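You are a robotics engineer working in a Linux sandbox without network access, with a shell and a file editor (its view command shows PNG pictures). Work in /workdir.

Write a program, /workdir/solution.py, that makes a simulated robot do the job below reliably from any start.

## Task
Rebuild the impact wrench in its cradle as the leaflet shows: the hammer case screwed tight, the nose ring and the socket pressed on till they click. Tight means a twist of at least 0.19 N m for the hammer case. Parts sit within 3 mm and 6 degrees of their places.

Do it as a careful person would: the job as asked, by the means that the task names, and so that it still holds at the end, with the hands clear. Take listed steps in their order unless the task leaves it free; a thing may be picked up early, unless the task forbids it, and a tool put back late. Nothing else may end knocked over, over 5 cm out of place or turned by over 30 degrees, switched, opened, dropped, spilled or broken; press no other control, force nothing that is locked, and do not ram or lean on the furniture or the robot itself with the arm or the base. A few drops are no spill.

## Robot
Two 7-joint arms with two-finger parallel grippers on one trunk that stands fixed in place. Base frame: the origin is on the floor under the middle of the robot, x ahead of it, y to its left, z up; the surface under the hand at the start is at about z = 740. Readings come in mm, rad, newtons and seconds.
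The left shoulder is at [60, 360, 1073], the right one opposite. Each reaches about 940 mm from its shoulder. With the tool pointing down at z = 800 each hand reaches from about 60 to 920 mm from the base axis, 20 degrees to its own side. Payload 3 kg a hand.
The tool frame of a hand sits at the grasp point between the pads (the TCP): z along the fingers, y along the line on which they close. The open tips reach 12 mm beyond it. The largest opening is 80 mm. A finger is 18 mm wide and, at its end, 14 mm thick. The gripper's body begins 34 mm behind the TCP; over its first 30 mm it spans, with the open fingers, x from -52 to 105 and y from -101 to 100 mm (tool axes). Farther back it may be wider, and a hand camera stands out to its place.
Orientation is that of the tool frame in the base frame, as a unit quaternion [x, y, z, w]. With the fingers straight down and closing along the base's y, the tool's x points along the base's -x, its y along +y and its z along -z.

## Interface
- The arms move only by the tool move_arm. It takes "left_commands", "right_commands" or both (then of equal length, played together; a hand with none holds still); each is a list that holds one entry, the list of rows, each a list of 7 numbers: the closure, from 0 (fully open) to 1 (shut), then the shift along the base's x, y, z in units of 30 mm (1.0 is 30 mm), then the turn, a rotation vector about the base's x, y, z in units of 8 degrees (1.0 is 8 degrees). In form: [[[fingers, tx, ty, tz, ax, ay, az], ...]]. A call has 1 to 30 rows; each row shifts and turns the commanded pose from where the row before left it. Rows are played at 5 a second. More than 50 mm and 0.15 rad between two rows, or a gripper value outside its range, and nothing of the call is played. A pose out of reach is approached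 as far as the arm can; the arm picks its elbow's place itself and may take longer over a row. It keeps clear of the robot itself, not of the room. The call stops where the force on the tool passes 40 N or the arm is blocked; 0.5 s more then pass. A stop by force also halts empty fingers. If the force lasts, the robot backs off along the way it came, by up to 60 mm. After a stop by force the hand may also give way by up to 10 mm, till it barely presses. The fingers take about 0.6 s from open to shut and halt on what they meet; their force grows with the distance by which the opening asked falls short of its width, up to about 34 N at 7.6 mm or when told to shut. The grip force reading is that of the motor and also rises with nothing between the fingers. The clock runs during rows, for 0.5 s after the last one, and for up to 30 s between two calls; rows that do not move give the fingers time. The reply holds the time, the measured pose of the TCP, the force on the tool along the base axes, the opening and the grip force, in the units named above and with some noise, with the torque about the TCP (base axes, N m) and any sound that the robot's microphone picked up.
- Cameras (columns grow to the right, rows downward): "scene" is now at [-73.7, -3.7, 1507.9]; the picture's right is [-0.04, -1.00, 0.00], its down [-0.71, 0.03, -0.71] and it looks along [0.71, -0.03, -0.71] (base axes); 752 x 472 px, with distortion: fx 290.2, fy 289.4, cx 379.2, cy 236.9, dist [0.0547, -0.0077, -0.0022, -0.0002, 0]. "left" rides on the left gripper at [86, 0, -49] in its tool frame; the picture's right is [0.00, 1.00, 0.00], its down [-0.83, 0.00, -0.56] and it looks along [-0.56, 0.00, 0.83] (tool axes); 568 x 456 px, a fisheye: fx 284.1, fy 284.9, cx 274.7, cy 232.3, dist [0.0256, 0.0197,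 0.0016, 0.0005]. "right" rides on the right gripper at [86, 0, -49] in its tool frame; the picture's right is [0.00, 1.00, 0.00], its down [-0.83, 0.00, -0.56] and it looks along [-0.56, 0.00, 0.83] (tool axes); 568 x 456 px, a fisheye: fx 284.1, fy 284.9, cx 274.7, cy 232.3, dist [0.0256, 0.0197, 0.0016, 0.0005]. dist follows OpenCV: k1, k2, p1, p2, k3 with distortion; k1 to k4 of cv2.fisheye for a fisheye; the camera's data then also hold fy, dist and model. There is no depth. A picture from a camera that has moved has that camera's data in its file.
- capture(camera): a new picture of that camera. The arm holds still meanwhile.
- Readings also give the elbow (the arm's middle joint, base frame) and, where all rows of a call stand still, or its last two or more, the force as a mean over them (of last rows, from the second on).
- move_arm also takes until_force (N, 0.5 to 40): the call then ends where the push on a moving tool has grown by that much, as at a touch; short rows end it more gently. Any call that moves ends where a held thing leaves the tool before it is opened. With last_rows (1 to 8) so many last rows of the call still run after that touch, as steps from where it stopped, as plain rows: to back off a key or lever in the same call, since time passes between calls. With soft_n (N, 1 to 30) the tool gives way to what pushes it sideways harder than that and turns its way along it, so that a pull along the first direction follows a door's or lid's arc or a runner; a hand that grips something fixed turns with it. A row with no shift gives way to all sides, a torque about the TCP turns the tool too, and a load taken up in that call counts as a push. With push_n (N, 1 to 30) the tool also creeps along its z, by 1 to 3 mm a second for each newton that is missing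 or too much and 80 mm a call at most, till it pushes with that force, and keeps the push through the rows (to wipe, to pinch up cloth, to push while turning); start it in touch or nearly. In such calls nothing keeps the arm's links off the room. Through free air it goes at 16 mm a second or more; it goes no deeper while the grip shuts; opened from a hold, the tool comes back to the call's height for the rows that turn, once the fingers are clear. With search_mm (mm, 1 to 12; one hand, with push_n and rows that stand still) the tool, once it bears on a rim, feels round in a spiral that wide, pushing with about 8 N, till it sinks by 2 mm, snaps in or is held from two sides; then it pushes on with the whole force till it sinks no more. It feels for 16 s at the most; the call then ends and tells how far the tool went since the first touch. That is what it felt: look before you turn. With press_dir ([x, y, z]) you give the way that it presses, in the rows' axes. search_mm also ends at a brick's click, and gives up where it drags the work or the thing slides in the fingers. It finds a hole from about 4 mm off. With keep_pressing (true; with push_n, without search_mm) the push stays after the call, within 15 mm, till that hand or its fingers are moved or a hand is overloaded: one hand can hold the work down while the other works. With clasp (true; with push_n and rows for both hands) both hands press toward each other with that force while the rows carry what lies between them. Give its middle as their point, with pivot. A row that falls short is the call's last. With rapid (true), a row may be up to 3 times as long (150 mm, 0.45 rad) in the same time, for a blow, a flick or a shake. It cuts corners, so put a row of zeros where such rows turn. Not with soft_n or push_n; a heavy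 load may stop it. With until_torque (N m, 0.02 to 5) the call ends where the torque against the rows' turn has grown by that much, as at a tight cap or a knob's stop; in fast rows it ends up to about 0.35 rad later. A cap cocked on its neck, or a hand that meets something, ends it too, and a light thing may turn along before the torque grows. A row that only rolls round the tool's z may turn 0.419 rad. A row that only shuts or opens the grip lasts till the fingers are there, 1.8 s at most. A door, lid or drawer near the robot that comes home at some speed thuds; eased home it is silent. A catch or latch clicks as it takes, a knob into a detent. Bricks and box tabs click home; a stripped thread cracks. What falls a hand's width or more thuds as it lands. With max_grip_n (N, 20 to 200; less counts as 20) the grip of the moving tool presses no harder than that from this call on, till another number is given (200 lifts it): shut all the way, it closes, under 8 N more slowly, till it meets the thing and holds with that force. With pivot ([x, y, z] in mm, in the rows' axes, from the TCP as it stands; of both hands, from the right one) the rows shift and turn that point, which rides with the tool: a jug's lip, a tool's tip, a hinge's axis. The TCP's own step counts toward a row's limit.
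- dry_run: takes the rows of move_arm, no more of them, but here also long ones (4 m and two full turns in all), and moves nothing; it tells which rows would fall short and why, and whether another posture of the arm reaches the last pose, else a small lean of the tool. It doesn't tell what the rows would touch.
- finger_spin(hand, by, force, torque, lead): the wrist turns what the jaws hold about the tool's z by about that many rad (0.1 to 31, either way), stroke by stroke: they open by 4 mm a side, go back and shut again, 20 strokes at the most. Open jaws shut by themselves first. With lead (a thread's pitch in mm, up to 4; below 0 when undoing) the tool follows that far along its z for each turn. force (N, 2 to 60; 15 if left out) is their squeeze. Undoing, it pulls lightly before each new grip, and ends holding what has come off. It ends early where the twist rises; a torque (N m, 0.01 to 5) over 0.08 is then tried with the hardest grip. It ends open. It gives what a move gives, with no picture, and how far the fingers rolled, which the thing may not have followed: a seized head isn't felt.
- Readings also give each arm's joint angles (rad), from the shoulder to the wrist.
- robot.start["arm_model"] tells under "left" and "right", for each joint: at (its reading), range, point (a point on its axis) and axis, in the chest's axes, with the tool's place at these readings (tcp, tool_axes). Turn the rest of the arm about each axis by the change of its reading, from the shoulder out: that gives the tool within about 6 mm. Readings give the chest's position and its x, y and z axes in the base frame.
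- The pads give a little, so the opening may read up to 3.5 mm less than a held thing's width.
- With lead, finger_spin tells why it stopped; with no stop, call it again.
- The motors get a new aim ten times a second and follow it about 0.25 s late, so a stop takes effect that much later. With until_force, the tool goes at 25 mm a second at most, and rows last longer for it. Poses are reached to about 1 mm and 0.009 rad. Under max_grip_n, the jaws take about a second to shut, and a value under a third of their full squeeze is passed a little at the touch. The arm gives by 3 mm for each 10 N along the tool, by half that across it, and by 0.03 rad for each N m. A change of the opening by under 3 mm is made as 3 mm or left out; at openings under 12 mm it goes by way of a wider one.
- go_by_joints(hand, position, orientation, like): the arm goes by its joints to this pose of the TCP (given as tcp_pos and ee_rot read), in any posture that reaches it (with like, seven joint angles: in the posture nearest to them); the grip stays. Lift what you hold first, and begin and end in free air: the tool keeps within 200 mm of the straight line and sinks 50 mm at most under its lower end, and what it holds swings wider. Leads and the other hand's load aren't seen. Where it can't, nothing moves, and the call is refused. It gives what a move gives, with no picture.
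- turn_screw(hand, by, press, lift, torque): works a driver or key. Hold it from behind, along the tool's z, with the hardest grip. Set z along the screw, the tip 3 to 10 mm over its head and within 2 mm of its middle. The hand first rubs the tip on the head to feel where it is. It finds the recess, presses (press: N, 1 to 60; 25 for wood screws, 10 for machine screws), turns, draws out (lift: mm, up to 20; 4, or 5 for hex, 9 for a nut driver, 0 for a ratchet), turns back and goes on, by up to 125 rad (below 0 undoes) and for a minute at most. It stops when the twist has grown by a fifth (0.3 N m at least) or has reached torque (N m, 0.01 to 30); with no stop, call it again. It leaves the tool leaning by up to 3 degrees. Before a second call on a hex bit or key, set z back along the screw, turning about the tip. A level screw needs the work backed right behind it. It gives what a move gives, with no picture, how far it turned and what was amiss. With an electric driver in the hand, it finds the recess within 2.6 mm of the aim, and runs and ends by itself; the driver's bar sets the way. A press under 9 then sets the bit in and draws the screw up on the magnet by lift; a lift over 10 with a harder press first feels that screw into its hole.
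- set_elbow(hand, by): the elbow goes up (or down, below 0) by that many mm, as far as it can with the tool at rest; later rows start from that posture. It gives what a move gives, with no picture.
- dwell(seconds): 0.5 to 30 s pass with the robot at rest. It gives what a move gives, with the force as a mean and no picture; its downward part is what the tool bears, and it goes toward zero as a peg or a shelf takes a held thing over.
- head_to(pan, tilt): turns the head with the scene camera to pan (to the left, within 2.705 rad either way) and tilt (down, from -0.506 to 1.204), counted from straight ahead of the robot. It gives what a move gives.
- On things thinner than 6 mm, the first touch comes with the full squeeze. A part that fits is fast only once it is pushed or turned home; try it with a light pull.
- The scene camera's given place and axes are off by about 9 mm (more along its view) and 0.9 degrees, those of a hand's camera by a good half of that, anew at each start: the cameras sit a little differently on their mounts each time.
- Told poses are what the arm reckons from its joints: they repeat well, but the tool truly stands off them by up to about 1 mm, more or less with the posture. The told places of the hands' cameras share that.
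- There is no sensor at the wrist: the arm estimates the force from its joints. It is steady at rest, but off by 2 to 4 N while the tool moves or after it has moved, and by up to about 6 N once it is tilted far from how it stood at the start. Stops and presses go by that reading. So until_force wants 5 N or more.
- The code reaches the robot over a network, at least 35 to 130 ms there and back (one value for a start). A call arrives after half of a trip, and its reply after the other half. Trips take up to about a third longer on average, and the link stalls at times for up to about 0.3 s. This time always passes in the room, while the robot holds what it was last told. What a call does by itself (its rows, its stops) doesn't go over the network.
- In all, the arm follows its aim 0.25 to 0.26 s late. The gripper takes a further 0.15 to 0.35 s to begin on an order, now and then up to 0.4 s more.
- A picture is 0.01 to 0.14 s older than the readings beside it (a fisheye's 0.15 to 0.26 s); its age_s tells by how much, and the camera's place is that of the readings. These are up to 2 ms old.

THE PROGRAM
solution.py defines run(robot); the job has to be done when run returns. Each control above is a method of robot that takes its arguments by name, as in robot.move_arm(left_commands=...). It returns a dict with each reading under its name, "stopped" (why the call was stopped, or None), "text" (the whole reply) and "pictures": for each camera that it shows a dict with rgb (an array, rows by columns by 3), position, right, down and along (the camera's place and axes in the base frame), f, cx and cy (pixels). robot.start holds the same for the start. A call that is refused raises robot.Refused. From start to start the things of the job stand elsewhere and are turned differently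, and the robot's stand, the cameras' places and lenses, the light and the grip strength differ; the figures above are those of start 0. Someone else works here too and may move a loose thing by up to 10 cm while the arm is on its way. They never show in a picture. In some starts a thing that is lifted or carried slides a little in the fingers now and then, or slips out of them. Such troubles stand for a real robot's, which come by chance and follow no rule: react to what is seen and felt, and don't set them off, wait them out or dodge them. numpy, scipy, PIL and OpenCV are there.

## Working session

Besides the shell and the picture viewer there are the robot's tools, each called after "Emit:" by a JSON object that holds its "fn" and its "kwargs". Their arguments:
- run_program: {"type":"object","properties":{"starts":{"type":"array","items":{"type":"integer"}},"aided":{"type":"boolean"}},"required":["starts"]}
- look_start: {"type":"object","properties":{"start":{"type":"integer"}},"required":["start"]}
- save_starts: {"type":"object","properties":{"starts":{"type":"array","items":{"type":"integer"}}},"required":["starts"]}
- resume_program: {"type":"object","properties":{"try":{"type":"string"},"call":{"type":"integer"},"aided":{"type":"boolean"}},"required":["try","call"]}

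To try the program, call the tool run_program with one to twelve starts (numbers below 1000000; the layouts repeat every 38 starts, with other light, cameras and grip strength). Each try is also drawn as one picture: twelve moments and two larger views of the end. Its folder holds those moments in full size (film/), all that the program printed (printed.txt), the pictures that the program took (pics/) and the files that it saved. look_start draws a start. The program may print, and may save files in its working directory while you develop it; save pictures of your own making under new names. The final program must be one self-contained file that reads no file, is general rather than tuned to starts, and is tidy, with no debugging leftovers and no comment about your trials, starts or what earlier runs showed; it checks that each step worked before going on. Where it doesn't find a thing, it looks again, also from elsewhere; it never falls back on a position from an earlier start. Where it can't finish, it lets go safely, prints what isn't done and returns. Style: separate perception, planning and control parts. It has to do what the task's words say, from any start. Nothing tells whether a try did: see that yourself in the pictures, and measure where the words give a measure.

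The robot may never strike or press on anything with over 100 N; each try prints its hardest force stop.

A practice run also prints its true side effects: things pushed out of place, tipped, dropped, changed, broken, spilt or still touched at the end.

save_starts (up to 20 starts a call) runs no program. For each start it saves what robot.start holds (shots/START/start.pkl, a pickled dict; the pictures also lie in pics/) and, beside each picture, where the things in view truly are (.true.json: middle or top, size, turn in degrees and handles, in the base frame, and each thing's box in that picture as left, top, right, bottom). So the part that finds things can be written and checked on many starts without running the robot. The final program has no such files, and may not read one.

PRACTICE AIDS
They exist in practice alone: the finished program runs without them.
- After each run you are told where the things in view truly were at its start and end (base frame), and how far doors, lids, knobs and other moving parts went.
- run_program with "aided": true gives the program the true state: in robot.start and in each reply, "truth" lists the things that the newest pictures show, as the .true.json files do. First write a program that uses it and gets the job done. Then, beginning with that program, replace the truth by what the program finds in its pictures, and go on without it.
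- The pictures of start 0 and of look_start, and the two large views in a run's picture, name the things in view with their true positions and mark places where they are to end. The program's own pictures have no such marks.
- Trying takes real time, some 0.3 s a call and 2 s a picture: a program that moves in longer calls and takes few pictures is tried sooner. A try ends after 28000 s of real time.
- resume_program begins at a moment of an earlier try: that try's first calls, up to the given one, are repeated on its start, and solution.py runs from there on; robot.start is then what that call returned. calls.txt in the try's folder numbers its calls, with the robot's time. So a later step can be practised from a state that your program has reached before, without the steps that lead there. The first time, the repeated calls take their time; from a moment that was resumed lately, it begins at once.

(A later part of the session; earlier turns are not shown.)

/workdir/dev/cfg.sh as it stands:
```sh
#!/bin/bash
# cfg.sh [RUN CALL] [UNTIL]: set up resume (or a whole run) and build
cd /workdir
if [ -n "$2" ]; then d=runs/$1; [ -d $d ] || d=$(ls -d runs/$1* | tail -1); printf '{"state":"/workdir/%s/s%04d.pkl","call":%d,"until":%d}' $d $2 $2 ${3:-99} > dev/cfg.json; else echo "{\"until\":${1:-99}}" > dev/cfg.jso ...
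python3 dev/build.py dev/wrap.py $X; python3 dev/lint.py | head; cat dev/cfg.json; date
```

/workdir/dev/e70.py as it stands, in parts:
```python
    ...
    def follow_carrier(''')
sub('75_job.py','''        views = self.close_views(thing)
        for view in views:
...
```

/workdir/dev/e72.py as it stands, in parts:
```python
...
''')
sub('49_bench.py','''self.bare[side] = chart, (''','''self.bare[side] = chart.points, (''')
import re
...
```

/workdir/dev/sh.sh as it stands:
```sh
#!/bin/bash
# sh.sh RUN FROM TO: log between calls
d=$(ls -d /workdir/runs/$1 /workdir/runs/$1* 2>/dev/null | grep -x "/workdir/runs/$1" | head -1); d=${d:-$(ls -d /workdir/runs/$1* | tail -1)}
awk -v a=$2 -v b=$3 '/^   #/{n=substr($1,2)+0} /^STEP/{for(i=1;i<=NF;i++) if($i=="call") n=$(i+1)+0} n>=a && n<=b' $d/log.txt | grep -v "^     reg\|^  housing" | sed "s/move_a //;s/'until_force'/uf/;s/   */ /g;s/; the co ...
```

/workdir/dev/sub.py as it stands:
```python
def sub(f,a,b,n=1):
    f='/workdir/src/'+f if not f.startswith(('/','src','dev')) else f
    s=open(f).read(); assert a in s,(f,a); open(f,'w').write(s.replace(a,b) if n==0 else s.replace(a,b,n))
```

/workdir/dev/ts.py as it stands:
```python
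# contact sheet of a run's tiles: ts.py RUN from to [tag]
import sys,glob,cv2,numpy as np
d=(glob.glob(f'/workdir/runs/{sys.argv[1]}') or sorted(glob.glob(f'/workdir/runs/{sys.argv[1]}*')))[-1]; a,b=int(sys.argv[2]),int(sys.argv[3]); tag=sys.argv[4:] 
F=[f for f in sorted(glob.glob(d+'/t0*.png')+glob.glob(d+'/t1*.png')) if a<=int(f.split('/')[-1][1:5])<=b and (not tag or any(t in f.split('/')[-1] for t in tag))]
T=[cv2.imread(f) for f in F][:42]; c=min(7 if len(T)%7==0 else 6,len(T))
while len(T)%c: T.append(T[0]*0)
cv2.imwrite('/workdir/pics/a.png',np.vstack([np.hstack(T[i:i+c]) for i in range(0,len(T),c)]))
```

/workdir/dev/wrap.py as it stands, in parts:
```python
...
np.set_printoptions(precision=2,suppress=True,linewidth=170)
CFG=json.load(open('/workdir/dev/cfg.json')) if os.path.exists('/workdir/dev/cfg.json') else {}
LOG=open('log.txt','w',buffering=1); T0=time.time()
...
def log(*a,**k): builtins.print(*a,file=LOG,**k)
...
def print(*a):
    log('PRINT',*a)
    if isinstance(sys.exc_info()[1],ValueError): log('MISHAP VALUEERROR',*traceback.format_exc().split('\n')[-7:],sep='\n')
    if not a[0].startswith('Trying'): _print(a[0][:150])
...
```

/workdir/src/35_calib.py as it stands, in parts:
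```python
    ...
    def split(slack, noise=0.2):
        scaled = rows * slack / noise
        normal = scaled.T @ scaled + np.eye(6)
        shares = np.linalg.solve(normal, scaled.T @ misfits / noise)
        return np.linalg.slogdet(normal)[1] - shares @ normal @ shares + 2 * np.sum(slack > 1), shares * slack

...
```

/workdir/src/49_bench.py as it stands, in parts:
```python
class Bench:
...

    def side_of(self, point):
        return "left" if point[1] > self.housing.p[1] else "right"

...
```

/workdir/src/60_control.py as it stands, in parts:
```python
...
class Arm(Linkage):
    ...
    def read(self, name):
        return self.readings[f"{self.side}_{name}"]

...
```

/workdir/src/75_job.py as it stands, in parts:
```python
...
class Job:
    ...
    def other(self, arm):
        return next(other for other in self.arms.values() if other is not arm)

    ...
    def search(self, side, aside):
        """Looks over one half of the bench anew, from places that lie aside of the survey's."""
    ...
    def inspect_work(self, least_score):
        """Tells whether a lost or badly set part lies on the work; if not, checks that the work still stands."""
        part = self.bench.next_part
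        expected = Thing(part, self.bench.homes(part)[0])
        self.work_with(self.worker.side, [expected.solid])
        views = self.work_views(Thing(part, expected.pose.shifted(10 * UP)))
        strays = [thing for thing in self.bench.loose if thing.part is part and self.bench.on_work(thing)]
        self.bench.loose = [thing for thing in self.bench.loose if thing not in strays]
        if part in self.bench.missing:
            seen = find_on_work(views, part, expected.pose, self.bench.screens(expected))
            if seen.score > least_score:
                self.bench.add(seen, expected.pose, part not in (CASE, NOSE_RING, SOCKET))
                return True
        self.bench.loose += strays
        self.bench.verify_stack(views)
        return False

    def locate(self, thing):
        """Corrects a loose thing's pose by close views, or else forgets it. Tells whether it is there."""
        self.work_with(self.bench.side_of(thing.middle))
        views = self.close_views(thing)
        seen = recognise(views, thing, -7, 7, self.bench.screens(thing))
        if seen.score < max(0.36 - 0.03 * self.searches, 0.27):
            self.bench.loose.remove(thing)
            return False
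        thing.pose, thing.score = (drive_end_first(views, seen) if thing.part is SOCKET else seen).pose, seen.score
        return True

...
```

```bash
cd /workdir && for p in "139 400 406" "140 448 457" "141 374 384" "144 476 482" "147 519 525"; do set -- $p; echo "== $1"; dev/sh.sh 057_start$1 $2 $3 150 | grep -v "reg \|fit_squ"; done; grep -h "left the tool" -B0 runs/0{44,45,46,49,50,54,56}*/log.txt | wc -l
```

```text
== 139
 #400 r22 [708. -236.3 839. ] F[0. -1.6 0.3] w80.0 E-363,1272 q-0.3,0.8 
 rec socket [716.68 -220.16 763.85] t90.6@-120 y-120.0 s0.75
 groove 0.128
 groove 0.015
 plan cost 9.2 grasp [702.45 -244.72 767.61] lean 31 yaw 60 home [667.2 -49.63 901.92] t0.0@0 y86.8 fall 0.0
 #402 r15 [689.2 -266.6 812.6] F[0.7 -0.4 -0.5] w40.0 E-442,1267 q0.3,0.2 
 reach_f socket [715.75 -222.06 763.85] t90.6@-120 y-120.0 s0.61
 #404 r15 {uf: 8} [700.9 -246.5 768. ] F[-0.6 -0.5 0.2] w40.0 E-433,1230 q0.3,0.2 
 #405 r4 [700.8 -246.6 767.9] F[-0.9 -0.7 0.2] w27.6 E-433,1230 q0.3,0.2 
 #406 r15 [652.4 -158.6 894.2] F[0.5 -0.2 -1.1] w0.0 E-349,1327 q0.1,0.5 stopped in row 6 (right hand): the held thing left the tool 
== 140
 #448 r23 [704.2 -375.7 837.4] F[-0.8 -1.7 -1.5] w80.0 E-340,1285 q0.2,0.7 
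 rec socket [701.87 -393.59 753.04] t63.4@80 y81.4 s0.65
 groove 0.014
 groove 0.120
 plan None
 plan None
 plan None
 plan None
 plan None
 plan None
 plan None
 plan None
 plan None
 plan cost 7.9 grasp [706.9 -366.34 766.94] lean 27 yaw 80 home [663.93 -290.13 762.17] t90.0@-125 y-126.6 fall 0.0
 plan cost 8.8 grasp [648.15 -312.86 765.07] lean 30 yaw 55 home [667.01 -0.18 902.29] t0.0@0 y-3.4 fall 0.0
 swing [0.14 0.61 -0.17 1.84 0.15 0.7 0.4 ] > [-0.26 0.68 0.15 1.83 0.59 0.72 -1.99]
 #450 r2 [703.9 -376.6 837.2] F[-1.1 -0.8 -1.5] w40.0 E-341,1286 q0.2,0.7 
 #451 go_by_ r0 [700.4 -382.4 816.5] F[0.4 -0.2 -0.6] w40.0 E-379,1276 q0.4,0.7 
 #452 go_by_ r0 [703. -388. 812.3] F[-0.3 -0.2 -3. ] w40.0 E-416,1269 q0.6,0.7 
 #453 r5 [702.9 -388.2 812. ] F[-0.2 -0.6 -2.9] w40.0 E-416,1269 q0.6,0.7 
 reach_f socket [708.41 -359.55 770.08] t116.6@-100 y-102.3 s0.49
 #455 r15 {uf: 8} [707.1 -365.3 767. ] F[-0.7 1. -1.1] w40.0 E-413,1241 q0.6,0.6 
 #456 r4 [707.1 -365.3 766.9] F[-0.6 1. -1.5] w27.1 E-413,1241 q0.6,0.6 
 #457 r11 [680.3 -325.4 790. ] F[-0.4 0.3 -1.5] w0.0 E-346,1276 q0.4,0.6 stopped in row 4 (right hand): the held thing left the tool 
== 141
 #374 r23 [783. -323.1 838.7] F[-0.9 -2.4 -0.4] w79.9 E-327,1226 q0.1,0.9 
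 rec socket [787.28 -304.07 764.07] t91.5@-105 y-104.8 s0.61
 groove 0.116
 groove 0.034
 plan cost 9.2 grasp [780.66 -329.2 763.41] lean 31 yaw 75 home [665.54 50.05 901.85] t0.0@0 y1.4 fall 0.0
 swing [0.15 0.83 -0.13 1.44 0.13 0.89 0.51] > [-0.12 0.8 0.05 1.55 0.72 0.83 -1.91]
 #376 r2 [783. -323.1 838.8] F[-1. -2.4 -0.4] w39.8 E-327,1226 q0.1,0.9 
 #377 go_by_ r0 [777.6 -332.3 831.1] F[0.3 1. -0.6] w39.8 E-350,1229 q0.3,0.9 
 #378 go_by_ r0 [774.7 -342.5 828.4] F[0.4 0.6 -0.2] w39.8 E-371,1231 q0.5,0.9 
 #379 go_by_ r0 [775. -354.8 831. ] F[-0.1 3.3 -0.7] w39.8 E-395,1233 q0.7,0.8 
 #380 r5 [774.9 -354.6 806.3] F[1.2 0.4 -0.3] w39.8 E-397,1219 q0.7,0.8 
 reach_f socket [787.23 -304.61 764.07] t91.5@-105 y-104.8 s0.69
 #382 r15 {uf: 8} [780.8 -329.4 763.2] F[0.3 -1. 0.9] w39.8 E-389,1188 q0.7,0.7 
 #383 r4 [780.6 -329.4 763.3] F[0.4 -0.2 0.5] w27.5 E-389,1189 q0.7,0.7 
 #384 r23 [723.8 -213. 843.7] F[-1. 0.2 2.4] w0.0 E-326,1275 q0.6,0.6 stopped in row 7 (right hand): the held thing left the tool 
== 144
 #476 r22 [645.7 -205.1 828.1] F[1.9 0.5 1.4] w80.0 E-299,1304 q0.0,0.6 
 rec socket [655.18 -188.31 754.67] t90.3@-115 y-115.2 s0.59
 groove 0.120
 groove 0.024
 plan cost 12.1 grasp [641.36 -217.8 765.79] lean 30 yaw 65 home [665.26 -50.6 901.99] t0.0@0 y84.7 fall 0.0
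 #478 r14 [631.4 -240.9 808.4] F[1.9 0.9 0.9] w39.9 E-378,1303 q0.9,0.3 
 reach_f socket [655.6 -187.94 754.67] t90.3@-115 y-115.2 s0.44
 #480 r15 {uf: 8} [642.7 -217.9 765.2] F[2.6 -0.9 3.4] w39.9 E-375,1267 q0.9,0.2 
 #481 r4 [642.7 -217.8 765.1] F[2.2 -1.1 3.5] w27.2 E-376,1267 q0.9,0.2 
 #482 r13 [625. -149.8 888.2] F[2.1 -1.8 -0.1] w0.0 E-309,1339 q0.4,0.5 stopped in row 5 (right hand): the held thing left the tool 
== 147
 #519 r22 [644. -314.1 837.4] F[1.3 -0.6 -0.4] w79.5 E-458,1293 q-0.6,0.7 
 rec socket [661.67 -323.49 763.68] t91.1@134 y134.0 s0.70
 groove 0.103
 groove 0.025
 plan cost 8.1 grasp [642.3 -303.42 765.01] lean 46 yaw 134 home [665.59 0.27 902.04] t0.0@0 y85.4 fall 0.0
 #521 r14 [615.5 -277.3 799.7] F[1.3 0.4 3.8] w39.6 E-344,1304 q-1.7,0.8 
 reach_f socket [661.53 -323.59 763.68] t91.1@134 y134.0 s0.68
 #523 r15 {uf: 8} [640.9 -303.7 765.4] F[1. 1.3 3.5] w39.6 E-353,1275 q-1.8,0.8 
 #524 r4 [640.9 -303.9 764.2] F[0.3 1.5 3.4] w27.4 E-353,1275 q-1.8,0.8 
 swing [-0.06 0.66 0.27 2.09 -1.78 0.79 -0.62] > [0.73 0.2 -0.2 2.07 0.48 0.57 1.58]
 #525 r2 [641.2 -303.3 790.8] F[1. 0.3 6.7] w0.0 E-354,1291 q-1.7,0.8 stopped in row 2 (right hand): the held thing left the tool 
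93
```

```bash
cd /workdir && cat > dev/t79.py <<'E'
import glob,re,sys
from collections import Counter
P=Counter();L=Counter();S=[]
for f in sorted(g for p in sys.argv[1:] for g in glob.glob(f'/workdir/runs/{p}_*/log.txt')):
    txt=open(f).read()
    for blk in txt.split('STEP ')[1:]:
        name=re.match(r'\d+ (.*?) call',blk)[1]
        if 'reach_f' not in blk or 'has moved' in blk or 'met something' in blk: continue
        lost='left the tool' in blk or 'do not hold' in blk
        P[name]+=1; L[name]+=lost
        if name=='socket':
            m=re.search(r"reach_f socket \[.*?\] t([\d.]+).*?\n.*?\n.*?\[(.*?)\] F\[(.*?)\] w([\d.]+)",blk); pl=re.findall(r'plan cost [\d.]+ grasp .*? lean (\d+)',blk)
            S.append((f.split('/')[-2],float(m[1]),int(pl[-1]),float(m[4]),lost))
for k in P: print(k,P[k],L[k],f'{L[k]/P[k]:.2f}')
for s in S:
    if s[-1]: print(s)
import numpy as np
A=np.array([s[1:] for s in S],float)
for lo,hi in((0,26.9),(26.9,27.3),(27.3,27.6),(27.6,27.9),(27.9,99)):
    m=(A[:,2]>=lo)&(A[:,2]<hi); print(lo,hi,m.sum(),A[m,3].sum())
for lo,hi in((0,40),(40,180)):
    m=(A[:,0]>=lo)&(A[:,0]<hi); print('tilt',lo,hi,m.sum(),A[m,3].sum())
E
python3 dev/t79.py 036 037 039 044 045 046 049 050 054 056 057; grep -n "squeeze" src/20_models.py; grep -n "^SOCKET" -A8 src/20_models.py
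```

```text
stator 113 13 0.12
rotor 143 8 0.06
bearing plate 110 1 0.01
planet carrier 110 2 0.02
planet gear 331 10 0.03
ring gear 109 6 0.06
cam shaft 110 7 0.06
spring seat 103 0 0.00
spring 107 4 0.04
hammer 109 3 0.03
anvil 133 2 0.02
thrust washer 102 0 0.00
hammer case 168 5 0.03
nose ring 108 4 0.04
socket 155 10 0.06
('039_start53', 92.8, 41, 27.8, True)
('044_start72', 92.9, 33, 27.4, True)
('044_start72', 89.8, 30, 27.5, True)
('049_start102', 90.2, 30, 27.5, True)
('050_start114', 92.0, 32, 27.5, True)
('057_start139', 90.6, 31, 27.6, True)
('057_start140', 116.6, 30, 27.1, True)
('057_start141', 91.5, 31, 27.5, True)
('057_start144', 90.3, 30, 27.2, True)
('057_start147', 91.1, 46, 27.4, True)
0 26.9 1 0.0
26.9 27.3 17 2.0
27.3 27.6 73 6.0
27.6 27.9 50 2.0
27.9 99 14 0.0
tilt 0 40 5 0.0
tilt 40 180 148 10.0
77:    either end may be up; squeeze: how far under its width the fingers are told to shut; play: how
91:    squeeze: float = 80.0
172:    squeeze=3.0)
173:SOCKET = Part("socket", Shape(
174-    tubes=[(7, 13.4, 0, 15), (10, 13.4, 15, 38)], rims=[(13.25, 0.2), (13.25, 37.8)], walls=[(13.45, 0, 13.45, 38)]),
175-    tone=(-1.2, -0.25, -0.04), waist=(26.9, 0, 38), holds=(26,), seat=87, fall=9, mate="anvil", rests=(0, 90))
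176-
177-# The leaflet's order.
178-STEPS = [STATOR, ROTOR, PLATE, CARRIER, PLANET, PLANET, PLANET, RING_GEAR, CAM_SHAFT,
179-         SEAT, SPRING, HAMMER, ANVIL, WASHER, CASE, NOSE_RING, SOCKET]
```

```bash
cd /workdir && dev/sh.sh 057_start142 176 335 170 | grep -v "reg \|fit_squ\|^ #[0-9]* [lr][0-9]* \[\|PRINT\|go_by" | head -90; cd dev; python3 ts.py 057_start142 186 330
```

```text
STEP 6 planet gear call 176 t=522s cpu=88
 rec planet [705.66 113.02 754.37] t0.0@-29 y98.1 s0.64
 plan cost 6.9 grasp [705.65 113.63 768.54] lean 20 yaw -89 home [659.08 62.28 821.08] t0.0@0 y124.9 fall 4.0
 reach_f planet [705.73 113.39 754.37] t0.0@-49 y98.1 s0.61
 #183 l15 {uf: 8} [706.2 114.4 768.5] F[0.3 0.3 2.9] w27.9 E358,1205 q-0.1,0.5 
 MISHAP the fingers do not hold the planet gear
STEP 6 planet gear call 186 t=539s cpu=90 DOUBT
 seated planet [658.4 62.23 821.05] t0.0@128 y-0.1 s0.01
 off [-0.68 -0.05 -0.03]
 rec planet [673.47 49.96 836.71] t123.5@110 y113.9 s0.43
STEP 6 planet gear call 190 t=546s cpu=92
 rec planet [674.33 51.4 820.83] t7.4@-8 y-0.1 s0.64
 plan None
 shove None
 MISHAP the planet gear cannot be taken as it lies
STEP 6 planet gear call 194 t=562s cpu=97 DOUBT
 seated planet [659.36 61.76 821.07] t0.0@7 y-0.1 s0.01
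 off [0.28 -0.52 -0.01]
 rec planet [659.56 61.45 821.57] t0.0@43 y-0.0 s0.00
 verify_ planet [664.92 51.82 816.79] t0.3@-152 y-0.9 s0.50
STEP 6 planet gear call 198 t=572s cpu=99
 SEARCH left []
 board [700.07 316.01 739.71] t0.0@-26 y0.0 s0.68
STEP 6 planet gear call 222 t=605s cpu=105
 rec planet [676.1 51.59 822.28] t0.0@-176 y0.1 s0.51
 plan None
 shove None
 MISHAP the planet gear cannot be taken as it lies
STEP 6 planet gear call 227 t=621s cpu=110 DOUBT
 seated planet [659.58 61.78 821.05] t0.0@47 y-0.1 s0.01
 off [0.51 -0.51 -0.04]
 rec planet [659.09 61.55 821.31] t0.0@131 y-0.1 s0.00
 verify_ planet [664.94 51.79 816.65] t0.3@179 y1.0 s0.52
STEP 6 planet gear call 232 t=631s cpu=111
 rec planet [675.8 51.63 822.03] t0.0@162 y0.1 s0.54
 plan None
 shove None
 MISHAP the planet gear cannot be taken as it lies
STEP 6 planet gear call 236 t=641s cpu=116 DOUBT
 seated planet [659.18 60.89 821.2 ] t0.0@-56 y-0.1 s0.01
 off [0.11 -1.39 0.11]
 rec planet [658.67 60.91 821.9 ] t0.0@-90 y-0.1 s0.00
 verify_ planet [664.88 51.76 816.54] t0.3@-110 y-0.1 s0.53
STEP 6 planet gear call 241 t=650s cpu=117
 rec planet [674.62 50.27 821.77] t69.6@-67 y-66.2 s0.58
 plan None
 shove None
 MISHAP the planet gear cannot be taken as it lies
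STEP 6 planet gear call 246 t=662s cpu=120 DOUBT
 seated planet [658.94 61.84 821.05] t0.0@-165 y-0.1 s0.01
 off [-0.13 -0.44 -0.04]
 rec planet [658.99 61.96 820.36] t0.0@3 y-0.1 s0.00
 verify_ planet [664.96 51.79 816.79] t0.2@-136 y-0.9 s0.50
STEP 6 planet gear call 250 t=669s cpu=122
 rec planet [682.98 58.67 824.11] t112.5@-100 y-99.2 s0.40
 plan None
 shove None
 MISHAP the planet gear cannot be taken as it lies
STEP 6 planet gear call 255 t=678s cpu=124 DOUBT
 seated planet [658.87 61.79 821.19] t0.0@116 y-0.1 s0.01
 off [-0.21 -0.49 0.11]
 rec planet [658.78 61.85 821.43] t0.0@84 y-0.1 s0.00
 verify_ planet [664.8 51.89 816.65] t0.2@177 y0.2 s0.53
STEP 6 planet gear call 259 t=685s cpu=126
 rec planet [676.29 51.91 822.05] t0.0@135 y179.8 s0.52
 plan None
 shove None
 MISHAP the planet gear cannot be taken as it lies
STEP 6 planet gear call 264 t=703s cpu=131 DOUBT
 seated planet [659.09 61.73 821.06] t0.0@-179 y-0.1 s0.01
 off [0.01 -0.55 -0.02]
 rec planet [668.94 53.46 827.3 ] t46.6@-72 y-74.8 s0.06
 verify_ planet [664.85 51.75 816.71] t0.3@-167 y1.2 s0.49
STEP 6 planet gear call 268 t=710s cpu=132
 rec planet [676.69 51.05 821.57] t0.0@92 y179.8 s0.52
 plan None
 shove None
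 MISHAP the planet gear cannot be taken as it lies
STEP 6 planet gear call 272 t=721s cpu=138 DOUBT
 seated planet [659.1 61.59 820.94] t0.0@-127 y-0.1 s0.01
 off [0.02 -0.69 -0.14]
 rec planet [659.3 61.97 820.23] t0.0@166 y-0.1 s0.00
 verify_ planet [664.86 51.75 816.56] t0.2@-136 y-0.0 s0.53
STEP 6 planet gear call 277 t=731s cpu=139
 rec planet [676.06 51.53 821.78] t0.0@-165 y89.9 s0.60
 plan None
 shove None
 MISHAP the planet gear cannot be taken as it lies
STEP 6 planet gear call 282 t=750s cpu=145 DOUBT
 seated planet [659.56 61.9 821.06] t0.0@-46 y-0.1 s0.00
```

View /workdir/pics/a.png

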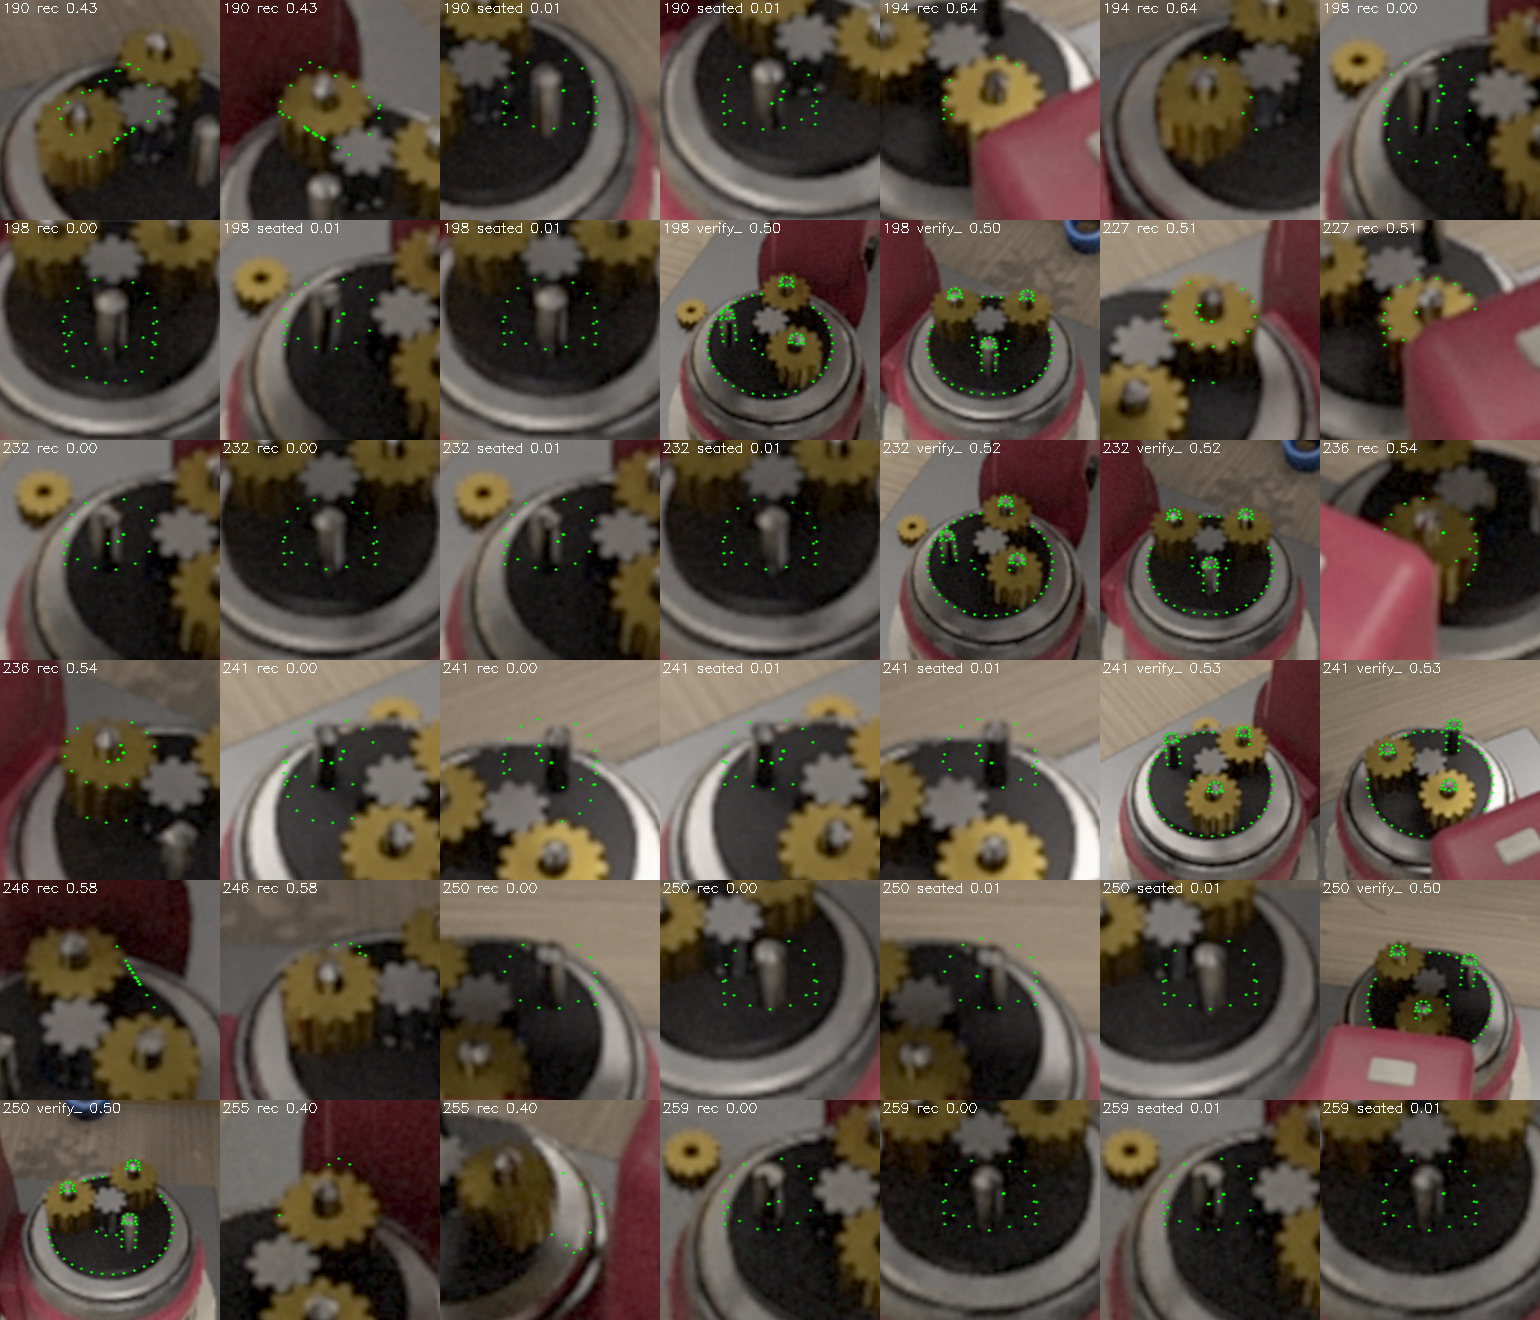

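```bash
cd /workdir && cat > /tmp/e5.py <<'E'
import sys; sys.path.insert(0,'/workdir/dev')
from sub import sub
sub('49_bench.py','''    def side_of(self, point):''','''    def built_in(self, thing):
        """Whether a thing that was taken for a loose one is really a like one that is built in."""
        return any(other.part is thing.part and np.linalg.norm(other.middle - thing.middle) < 8 for other in self.stack)

    def side_of(self, point):''')
sub('75_job.py','''        if seen.score < max(0.36 - 0.03 * self.searches, 0.27):''','''        if seen.score < max(0.36 - 0.03 * self.searches, 0.27) or self.bench.built_in(seen):''')
sub('75_job.py','''            if seen.score > least_score:''','''            if seen.score > least_score and not self.bench.built_in(seen):''')
E
python3 /tmp/e5.py; dev/cfg.sh 057_start142 186 8 | grep -v attr; dev/sh.sh 057_start147 82 125 170 | grep -v "reg \|fit_squ\|PRINT\|go_by" | head -60;  dev/sh.sh 057_start141 405 418 170 | grep -v "reg \|fit_squ\|PRINT" | head -30
```

```text
{"state":"/workdir/runs/057_start142/s0186.pkl","call":186,"until":8}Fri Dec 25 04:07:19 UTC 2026
STEP 1 rotor call 82 t=346s cpu=61
 #83 l20 [848.5 264.7 835.9] F[-0.5 0.3 -0.5] w79.9 E256,1174 q0.6,0.7 
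 #85 l23 [849.1 264.4 835.8] F[-1. -1. -0.1] w79.9 E303,1187 q0.2,0.6 
 rec rotor [838.46 264.95 753.75] t90.9@-2 y-2.4 s0.59
 plan None
 plan cost 9.2 grasp [869.91 263.64 756.19] lean 10 yaw -182 home [675.62 441.19 752.4 ] t90.0@140 y139.8 fall 0.0
 plan cost 9.7 grasp [626.82 482.49 757.46] lean 30 yaw -40 home [665.19 -0.14 767.54] t0.0@0 y-0.1 fall 0.0
 #87 l19 [861.9 263.4 805.4] F[0.7 0.2 0.9] w35.3 E335,1137 q-0.2,0.8 
 reach_f rotor [837.98 265.44 753.75] t90.9@-2 y-2.4 s0.62
 #89 l15 {uf: 8} [870.1 263.5 756.2] F[-0.6 -0.9 0.3] w35.3 E331,1083 q-0.2,0.8 
 #90 l4 [870.1 263.6 756.2] F[-0.6 -0.5 0.2] w24.1 E331,1083 q-0.2,0.8 
 #91 l25 [651.8 460.8 775.3] F[0.3 -2.2 -1.1] w24.1 E316,1257 q0.3,0.7 
 #92 l17 {uf: 5} [651.7 461.6 755.9] F[0. -0.5 0.5] w24.1 E318,1245 q0.3,0.7 stopped in row 16 (left hand): touch 
 #93 l4 [651.7 461.6 755.9] F[0.1 -0.3 0.4] w31.0 E318,1245 q0.3,0.7 
 #94 l10 [659.1 455.3 805.2] F[-0.2 -0.2 -1.1] w31.0 E317,1271 q0.2,0.8 
STEP 1 rotor call 94 t=371s cpu=66
 #95 l16 [652. 461.3 838.2] F[0.2 -0.1 0.8] w79.5 E302,1294 q0.5,0.7 
 #97 l23 [651.9 461.8 838.4] F[0.4 -1.4 -1. ] w79.5 E363,1309 q0.2,0.6 
 rec rotor [674.82 441.94 752.61] t89.4@139 y139.7 s0.67
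 plan cost 9.0 grasp [627.16 482.65 756.27] lean 29 yaw -41 home [665.19 -0.14 767.54] t0.0@0 y-0.1 fall 0.0
 #99 l20 [609.8 498.2 800.1] F[-0.2 -1.1 0.2] w22.8 E432,1310 q1.2,0.4 
 reach_f rotor [673.97 443.13 752.61] t89.4@139 y139.7 s0.75
 #101 l15 {uf: 8} [626.6 483.4 756.6] F[0.3 -0.4 0.6] w22.8 E438,1277 q1.2,0.3 
 #102 l4 [626.5 483.4 756.6] F[0. -0.6 0.6] w8.6 E438,1277 q1.2,0.3 
 swing [-0.36 0.64 0.15 2.09 1.25 0.34 -2.15] > [0.64 0.5 -0.06 1.9 -1.97 0.52 -0.78]
 #103 l3 [626.6 483.3 810.9] F[-0.4 -0.3 -1.7] w8.6 E424,1311 q1.1,0.4 
 #107 l6 [662.3 -0.6 871.3] F[1. -0.7 0.9] w8.6 E219,1285 q-2.1,0.6 
 held rotor [676.8 -0.21 807.33] t7.5@178 y-0.1 s0.48
 slid [2.23 -0.11 6.76] [0.01 7.66 -0.44]
 #110 l9 [659.5 -0.6 873.9] F[-0.3 -0.5 0.9] w8.6 E227,1288 q-1.9,0.4 
 held rotor [665.09 -0.52 808.51] t0.3@46 y0.1 s0.39
 slid [0.05 -0.01 -0. ] [-0.01 -0.06 -0.25]
 #113 l6 [659.1 -0.3 862.3] F[-0.7 0.1 0.4] w8.6 E225,1283 q-1.9,0.4 
 #114 l26 {uf: 6} [658.7 -0.9 859.3] F[-1.7 -1.3 1.7] w8.6 E224,1281 q-1.9,0.4 stopped in row 6 (left hand): touch 
 #115 l6 [659.4 1. 863.1] F[0.7 -2.6 -1.8] w8.6 E225,1283 q-1.9,0.5 
 held rotor [664.99 1.72 797.98] t0.3@-117 y-0.4 s0.46
 slid [0.03 -0. 0.03] [0. 0.07 0.09]
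 #118 l4 [659.8 -0.5 862. ] F[0.1 -1.4 0.1] w8.6 E224,1282 q-1.9,0.5 
 #119 l26 {uf: 6} [659.6 -1. 859.3] F[0.2 -0.9 2.1] w8.6 E223,1281 q-1.9,0.5 stopped in row 5 (left hand): touch 
 #120 l6 [659.5 -0.8 863.7] F[-0.2 0.7 -0.6] w8.6 E224,1283 q-1.9,0.5 
 held rotor [665.81 0.12 798.3 ] t0.3@125 y-0.0 s0.46
 slid [0.01 -0. 0.02] [0. 0.13 0.01]
 #123 l4 [660.3 -1. 861.9] F[-0.5 0.4 0.1] w8.6 E224,1281 q-1.9,0.4 
 #124 l26 {uf: 6} [660.1 -1.1 859.9] F[-1.1 -0.5 0.6] w8.6 E224,1280 q-1.9,0.4 stopped in row 6 (left hand): touch 
 #125 l6 [660.4 -0.6 863.8] F[0.1 -0.8 -1.1] w8.6 E225,1282 q-1.9,0.5 
 held rotor [666.01 -0.11 798.21] t0.3@130 y0.0 s0.46
 slid [0.01 -0. 0.03] [0. 0.12 -0.02]
 #406 r16 [603. -11.4 921.3] F[1.4 1. -0.9] w79.9 E-179,1307 q0.4,0.9 
 #408 r15 [690. -46.1 920.7] F[-1.8 1.5 1. ] w79.9 E-199,1272 q0.3,1.0 
 SEARCH right ['socket']
 board [738.18 -208.94 739.75] t0.0@7 y-10.4 s0.71
 found socket [708. -233. 763.] t89 s0.74
STEP 16 socket call 409 t=1006s cpu=139
 #410 r14 [666.9 48.4 981.5] F[-0.3 0.9 0.3] w79.9 E-160,1257 q0.4,1.2 
 #412 r22 [667.2 48.3 981.9] F[-0.3 0.7 0.5] w79.9 E-192,1269 q0.2,1.2 
 drive anvil [665.59 49.92 872.07] t0.3@90 y91.0 s0.51
 #414 r22 [708.4 -233.2 837.5] F[-0.4 2.7 0.9] w79.9 E-217,1255 q0.6,0.8 
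 #416 r22 [708.6 -233.9 838.1] F[0. -1. -0.6] w79.9 E-276,1274 q0.2,0.7 
 rec socket [711.6 -214.67 763.32] t89.6@-103 y-103.7 s0.72
 groove 0.118
 groove 0.028
 plan cost 8.3 grasp [705.69 -240.89 765.03] lean 30 yaw 77 home [665.59 50.13 901.85] t0.0@0 y1.0 fall 0.0
 #418 r18 [702.1 -265.4 808. ] F[0. 0.5 0. ] w40.1 E-339,1271 q0.9,0.7 
 reach_f socket [711.1 -215.2 763.33] t89.6@-103 y-103.7 s0.58
```

Emit:
{"fn": "resume_program", "kwargs": {"try": "057_start142", "call": 186}}

```text
start 142: the program ran to its end; ended at 559 s after 64 calls; force stops 0; side effects: none; picture: runs/058_start142/film.png
truly, at the start (base frame, mm): copper wound stator middle [734.0, 246.0, 765.0], turned -62.0 degrees; magnet rotor middle [556.0, 351.0, 772.0], turned 90.0 degrees; bearing plate middle [601.0, 215.0, 755.0], turned 27.0 degrees; planet carrier middle [705.0, 347.0, 762.0], turned -22.0 degrees; brass planet gear middle [775.0, 385.0, 758.0], turned -90.0 degrees; brass planet gear middle [785.0, 345.0, 758.0], turned -90.0 degrees; brass planet gear middle [775.0, 307.0, 758.0], turned -90.0 degrees; ring gear middle [842.0, 297.0, 752.0], turned 60.0 degrees; cam shaft middle [623.0, 260.0, 774.0], turned -150.0 degrees; brass spring seat middle [630.0, -150.0, 761.0], turned -90.0 degrees; blue spring middle [687.0, -99.0, 755.0], turned 66.0 degrees; impact hammer middle [576.0, -330.0, 760.0], turned -34.0 degrees; winged anvil middle [697.0, -150.0, 770.0], turned -90.0 degrees; white thrust washer middle [697.0, -212.0, 758.0], turned -90.0 degrees; hammer case middle [806.0, -128.0, 778.0], turned 118.0 degrees; rubber nose ring middle [807.0, -248.0, 754.0], turned 14.0 degrees
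truly, at the end (base frame, mm): magnet rotor middle [665.0, 51.0, 798.0], turned 106.0 degrees; bearing plate middle [665.0, 51.0, 811.0], turned 77.0 degrees; planet carrier middle [665.0, 51.0, 826.0], turned 30.0 degrees; brass planet gear middle [659.0, 41.0, 826.0], turned -177.0 degrees; brass planet gear middle [659.0, 61.0, 826.0], turned -15.0 degrees; brass planet gear middle [676.0, 51.0, 826.0], turned -35.0 degrees; ring gear middle [664.0, 51.0, 823.0], turned 32.0 degrees; cam shaft middle [623.0, 260.0, 774.0], turned -150.0 degrees; brass spring seat middle [630.0, -150.0, 761.0], turned -90.0 degrees; blue spring middle [687.0, -99.0, 755.0], turned 66.0 degrees; impact hammer middle [576.0, -330.0, 760.0], turned -34.0 degrees; winged anvil middle [697.0, -150.0, 770.0], turned -90.0 degrees; white thrust washer middle [697.0, -212.0, 758.0], turned -90.0 degrees; hammer case middle [806.0, -128.0, 778.0], turned 118.0 degrees; rubber nose ring middle [807.0, -248.0, 754.0], turned 14.0 degrees; black nut socket middle [687.0, -338.0, 758.0], turned -91.0 degrees
```

```bash
cd /workdir && dev/sh.sh 057_start147 126 175 170 | grep -v "reg \|fit_squ\|PRINT\|go_by\|slid" | head -50; grep -n "^ROTOR" -A8 src/20_models.py; cd dev; python3 ts.py 057_start147 107 165 held
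```

```text
 #128 l4 [659.4 -0.7 861.5] F[0.7 -1. -0.3] w8.6 E224,1282 q-1.9,0.5 
 #129 l26 {uf: 6} [658.8 -1. 859.2] F[-0.7 -1.1 0.1] w8.6 E223,1281 q-1.9,0.5 stopped in row 6 (left hand): touch 
 #130 l6 [659.2 -1.1 863.5] F[-0.7 -0.2 -0.8] w8.6 E225,1283 q-1.9,0.4 
 held rotor [664.34 -0.27 798.31] t0.5@38 y-0.3 s0.46
 #133 l4 [659.7 0.2 861.7] F[-0.5 -0.6 -0.2] w8.6 E225,1282 q-1.9,0.4 
 #134 l26 {uf: 6} [659.8 -0.9 860.2] F[-0.2 -1.8 0.7] w8.6 E224,1281 q-1.9,0.4 stopped in row 5 (left hand): touch 
 #135 l5 [659.8 0.9 863.1] F[1.2 -1.1 -1.8] w8.6 E225,1283 q-1.9,0.5 
 held rotor [665.33 1.56 797.71] t0.1@49 y-0.2 s0.47
 #138 l4 [659.6 -1.7 861.9] F[1.6 -0.8 0.4] w8.6 E223,1282 q-1.9,0.5 
 #139 l26 {uf: 6} [658.7 -2. 858.8] F[-0.3 0.4 1. ] w8.6 E223,1281 q-1.9,0.5 stopped in row 5 (left hand): touch 
 #140 l6 [659.8 -1.8 864.3] F[0.3 0.4 -0.9] w8.6 E224,1283 q-1.9,0.5 
 MISHAP the rotor does not go into its place
STEP 1 rotor call 140 t=427s cpu=72 DOUBT
 swing [0.58 0.62 -0.02 1.84 -1.89 0.45 -0.87] > [0.24 0.54 0.04 2.08 1.91 0.24 -2.29]
 #141 l3 [660.2 -1.7 953.7] F[0.8 0.1 -1.1] w8.6 E248,1323 q-1.7,0.4 
 #145 l5 [642.5 224.7 787.8] F[-0.2 0.4 -0.5] w8.6 E294,1288 q2.0,0.3 
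 #146 l12 {uf: 5} [642.5 224.9 773.9] F[-0.3 -0.8 0.9] w8.6 E291,1279 q2.0,0.3 
 #147 l4 [642.5 224.9 773.9] F[-0.3 -0.8 1.9] w15.8 E291,1279 q2.0,0.3 
 #148 l9 [618.3 243.9 813. ] F[-0.3 -0.8 -1. ] w15.8 E305,1315 q2.0,0.3 
 #149 l17 [665.4 -1.2 895.6] F[0. -0.1 0.9] w79.5 E162,1255 q0.5,1.0 
 #151 l23 [665.2 -1.6 896.1] F[0. -0.3 -0.7] w79.5 E203,1267 q0.2,0.9 
 verify_ stator [665.42 0.1 772.11] t0.2@21 y14.9 s0.65
STEP 1 rotor call 152 t=444s cpu=73
 swing [0.71 0.68 -0.21 1.54 0.17 0.93 -1.65] > [0.34 0.5 -0.09 1.92 0.06 0.73 1.26]
 #153 l2 [665.2 -1.5 896. ] F[0.1 -0.4 -0.6] w79.5 E203,1267 q0.2,0.9 
 #157 l5 [667.2 203.7 846.9] F[-0.9 0.4 0.3] w79.5 E289,1301 q0.1,0.7 
 #159 l30 [667.4 203.5 847.6] F[-0.3 -0.3 -1. ] w79.5 E386,1286 q-0.5,0.8 
 #160 l9 [667.1 203.1 846.8] F[0.3 -1.7 -0.3] w79.5 E401,1280 q-0.6,0.8 
 rec rotor [688.74 183.51 762.47] t90.5@138 y138.4 s0.57
 plan cost 9.3 grasp [641.77 225.3 765.11] lean 31 yaw -42 home [665.19 -0.14 767.54] t0.0@0 y-0.1 fall 0.0
 #162 l25 [623.6 241.2 808.9] F[0.4 -0.7 0.3] w22.4 E431,1286 q0.1,-0.2 
 reach_f rotor [687.93 184.97 762.47] t90.5@138 y138.4 s0.68
 #164 l15 {uf: 8} [642.1 225.9 765.9] F[0.1 0.4 2.1] w22.4 E418,1248 q0.1,-0.2 
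 #165 l4 [642.1 225.9 766. ] F[0.3 0.5 2.1] w8.9 E418,1249 q0.1,-0.2 
 swing [-0.37 0.78 0.56 2.24 0.14 -0.2 -0.9 ] > [0.64 0.43 -0.07 1.92 -1.89 0.49 -0.88]
 #166 l3 [641.4 226.5 855.4] F[-1.3 -1.4 -3.1] w8.6 E414,1311 q0.2,-0.1 
 #169 l6 [661.6 -0.7 870.4] F[0.4 0.6 -0.5] w8.6 E217,1285 q-2.1,0.6 
 held rotor [683.52 -0.86 809.53] t20.2@178 y0.0 s0.70
 #172 l11 [665.9 -0.8 873.9] F[0. -0.4 -0.9] w8.6 E240,1285 q-1.4,0.3 
 held rotor [665.58 1.01 809.58] t1.2@-130 y-1.0 s0.63
 #175 l6 [666.1 -0.9 860.9] F[-0.6 -1.3 -0.4] w8.6 E238,1278 q-1.4,0.3 
109:ROTOR = Part("rotor", Shape(
110-    tubes=[(0, 3.5, 0, 8.5), (0, 12.4, 8.5, 35), (0, 4.9, 35, 64)],
111-    rims=[(12.2, 8.7), (12.45, 31), (12.4, 35), (5.2, 35), (4.75, 63.8), (3.4, 0)],
112-    walls=[(12.3, 8.5, 12.4, 35), (4.95, 35, 4.8, 64), (3.5, 0, 3.5, 8)], clarity=0.85),
113-    tone=((-0.8, 0.25, 0.06), (-1.2, -0.2, -0.03)), waist=(9.8, 35, 64), holds=(61, 58), seat=-47.5, fall=9,
114-    rests=(90,))
115-PLATE = Part("bearing plate", Shape(
116-    tubes=[(5.4, 24.2, 0, 11.4), (5.4, 23.7, 11, 12)], rims=[(24.2, 0), (23.7, 11.9), (9.45, 12), (5.4, 11.9)],
117-    walls=[(24.2, 0, 24.2, 11)]),
```

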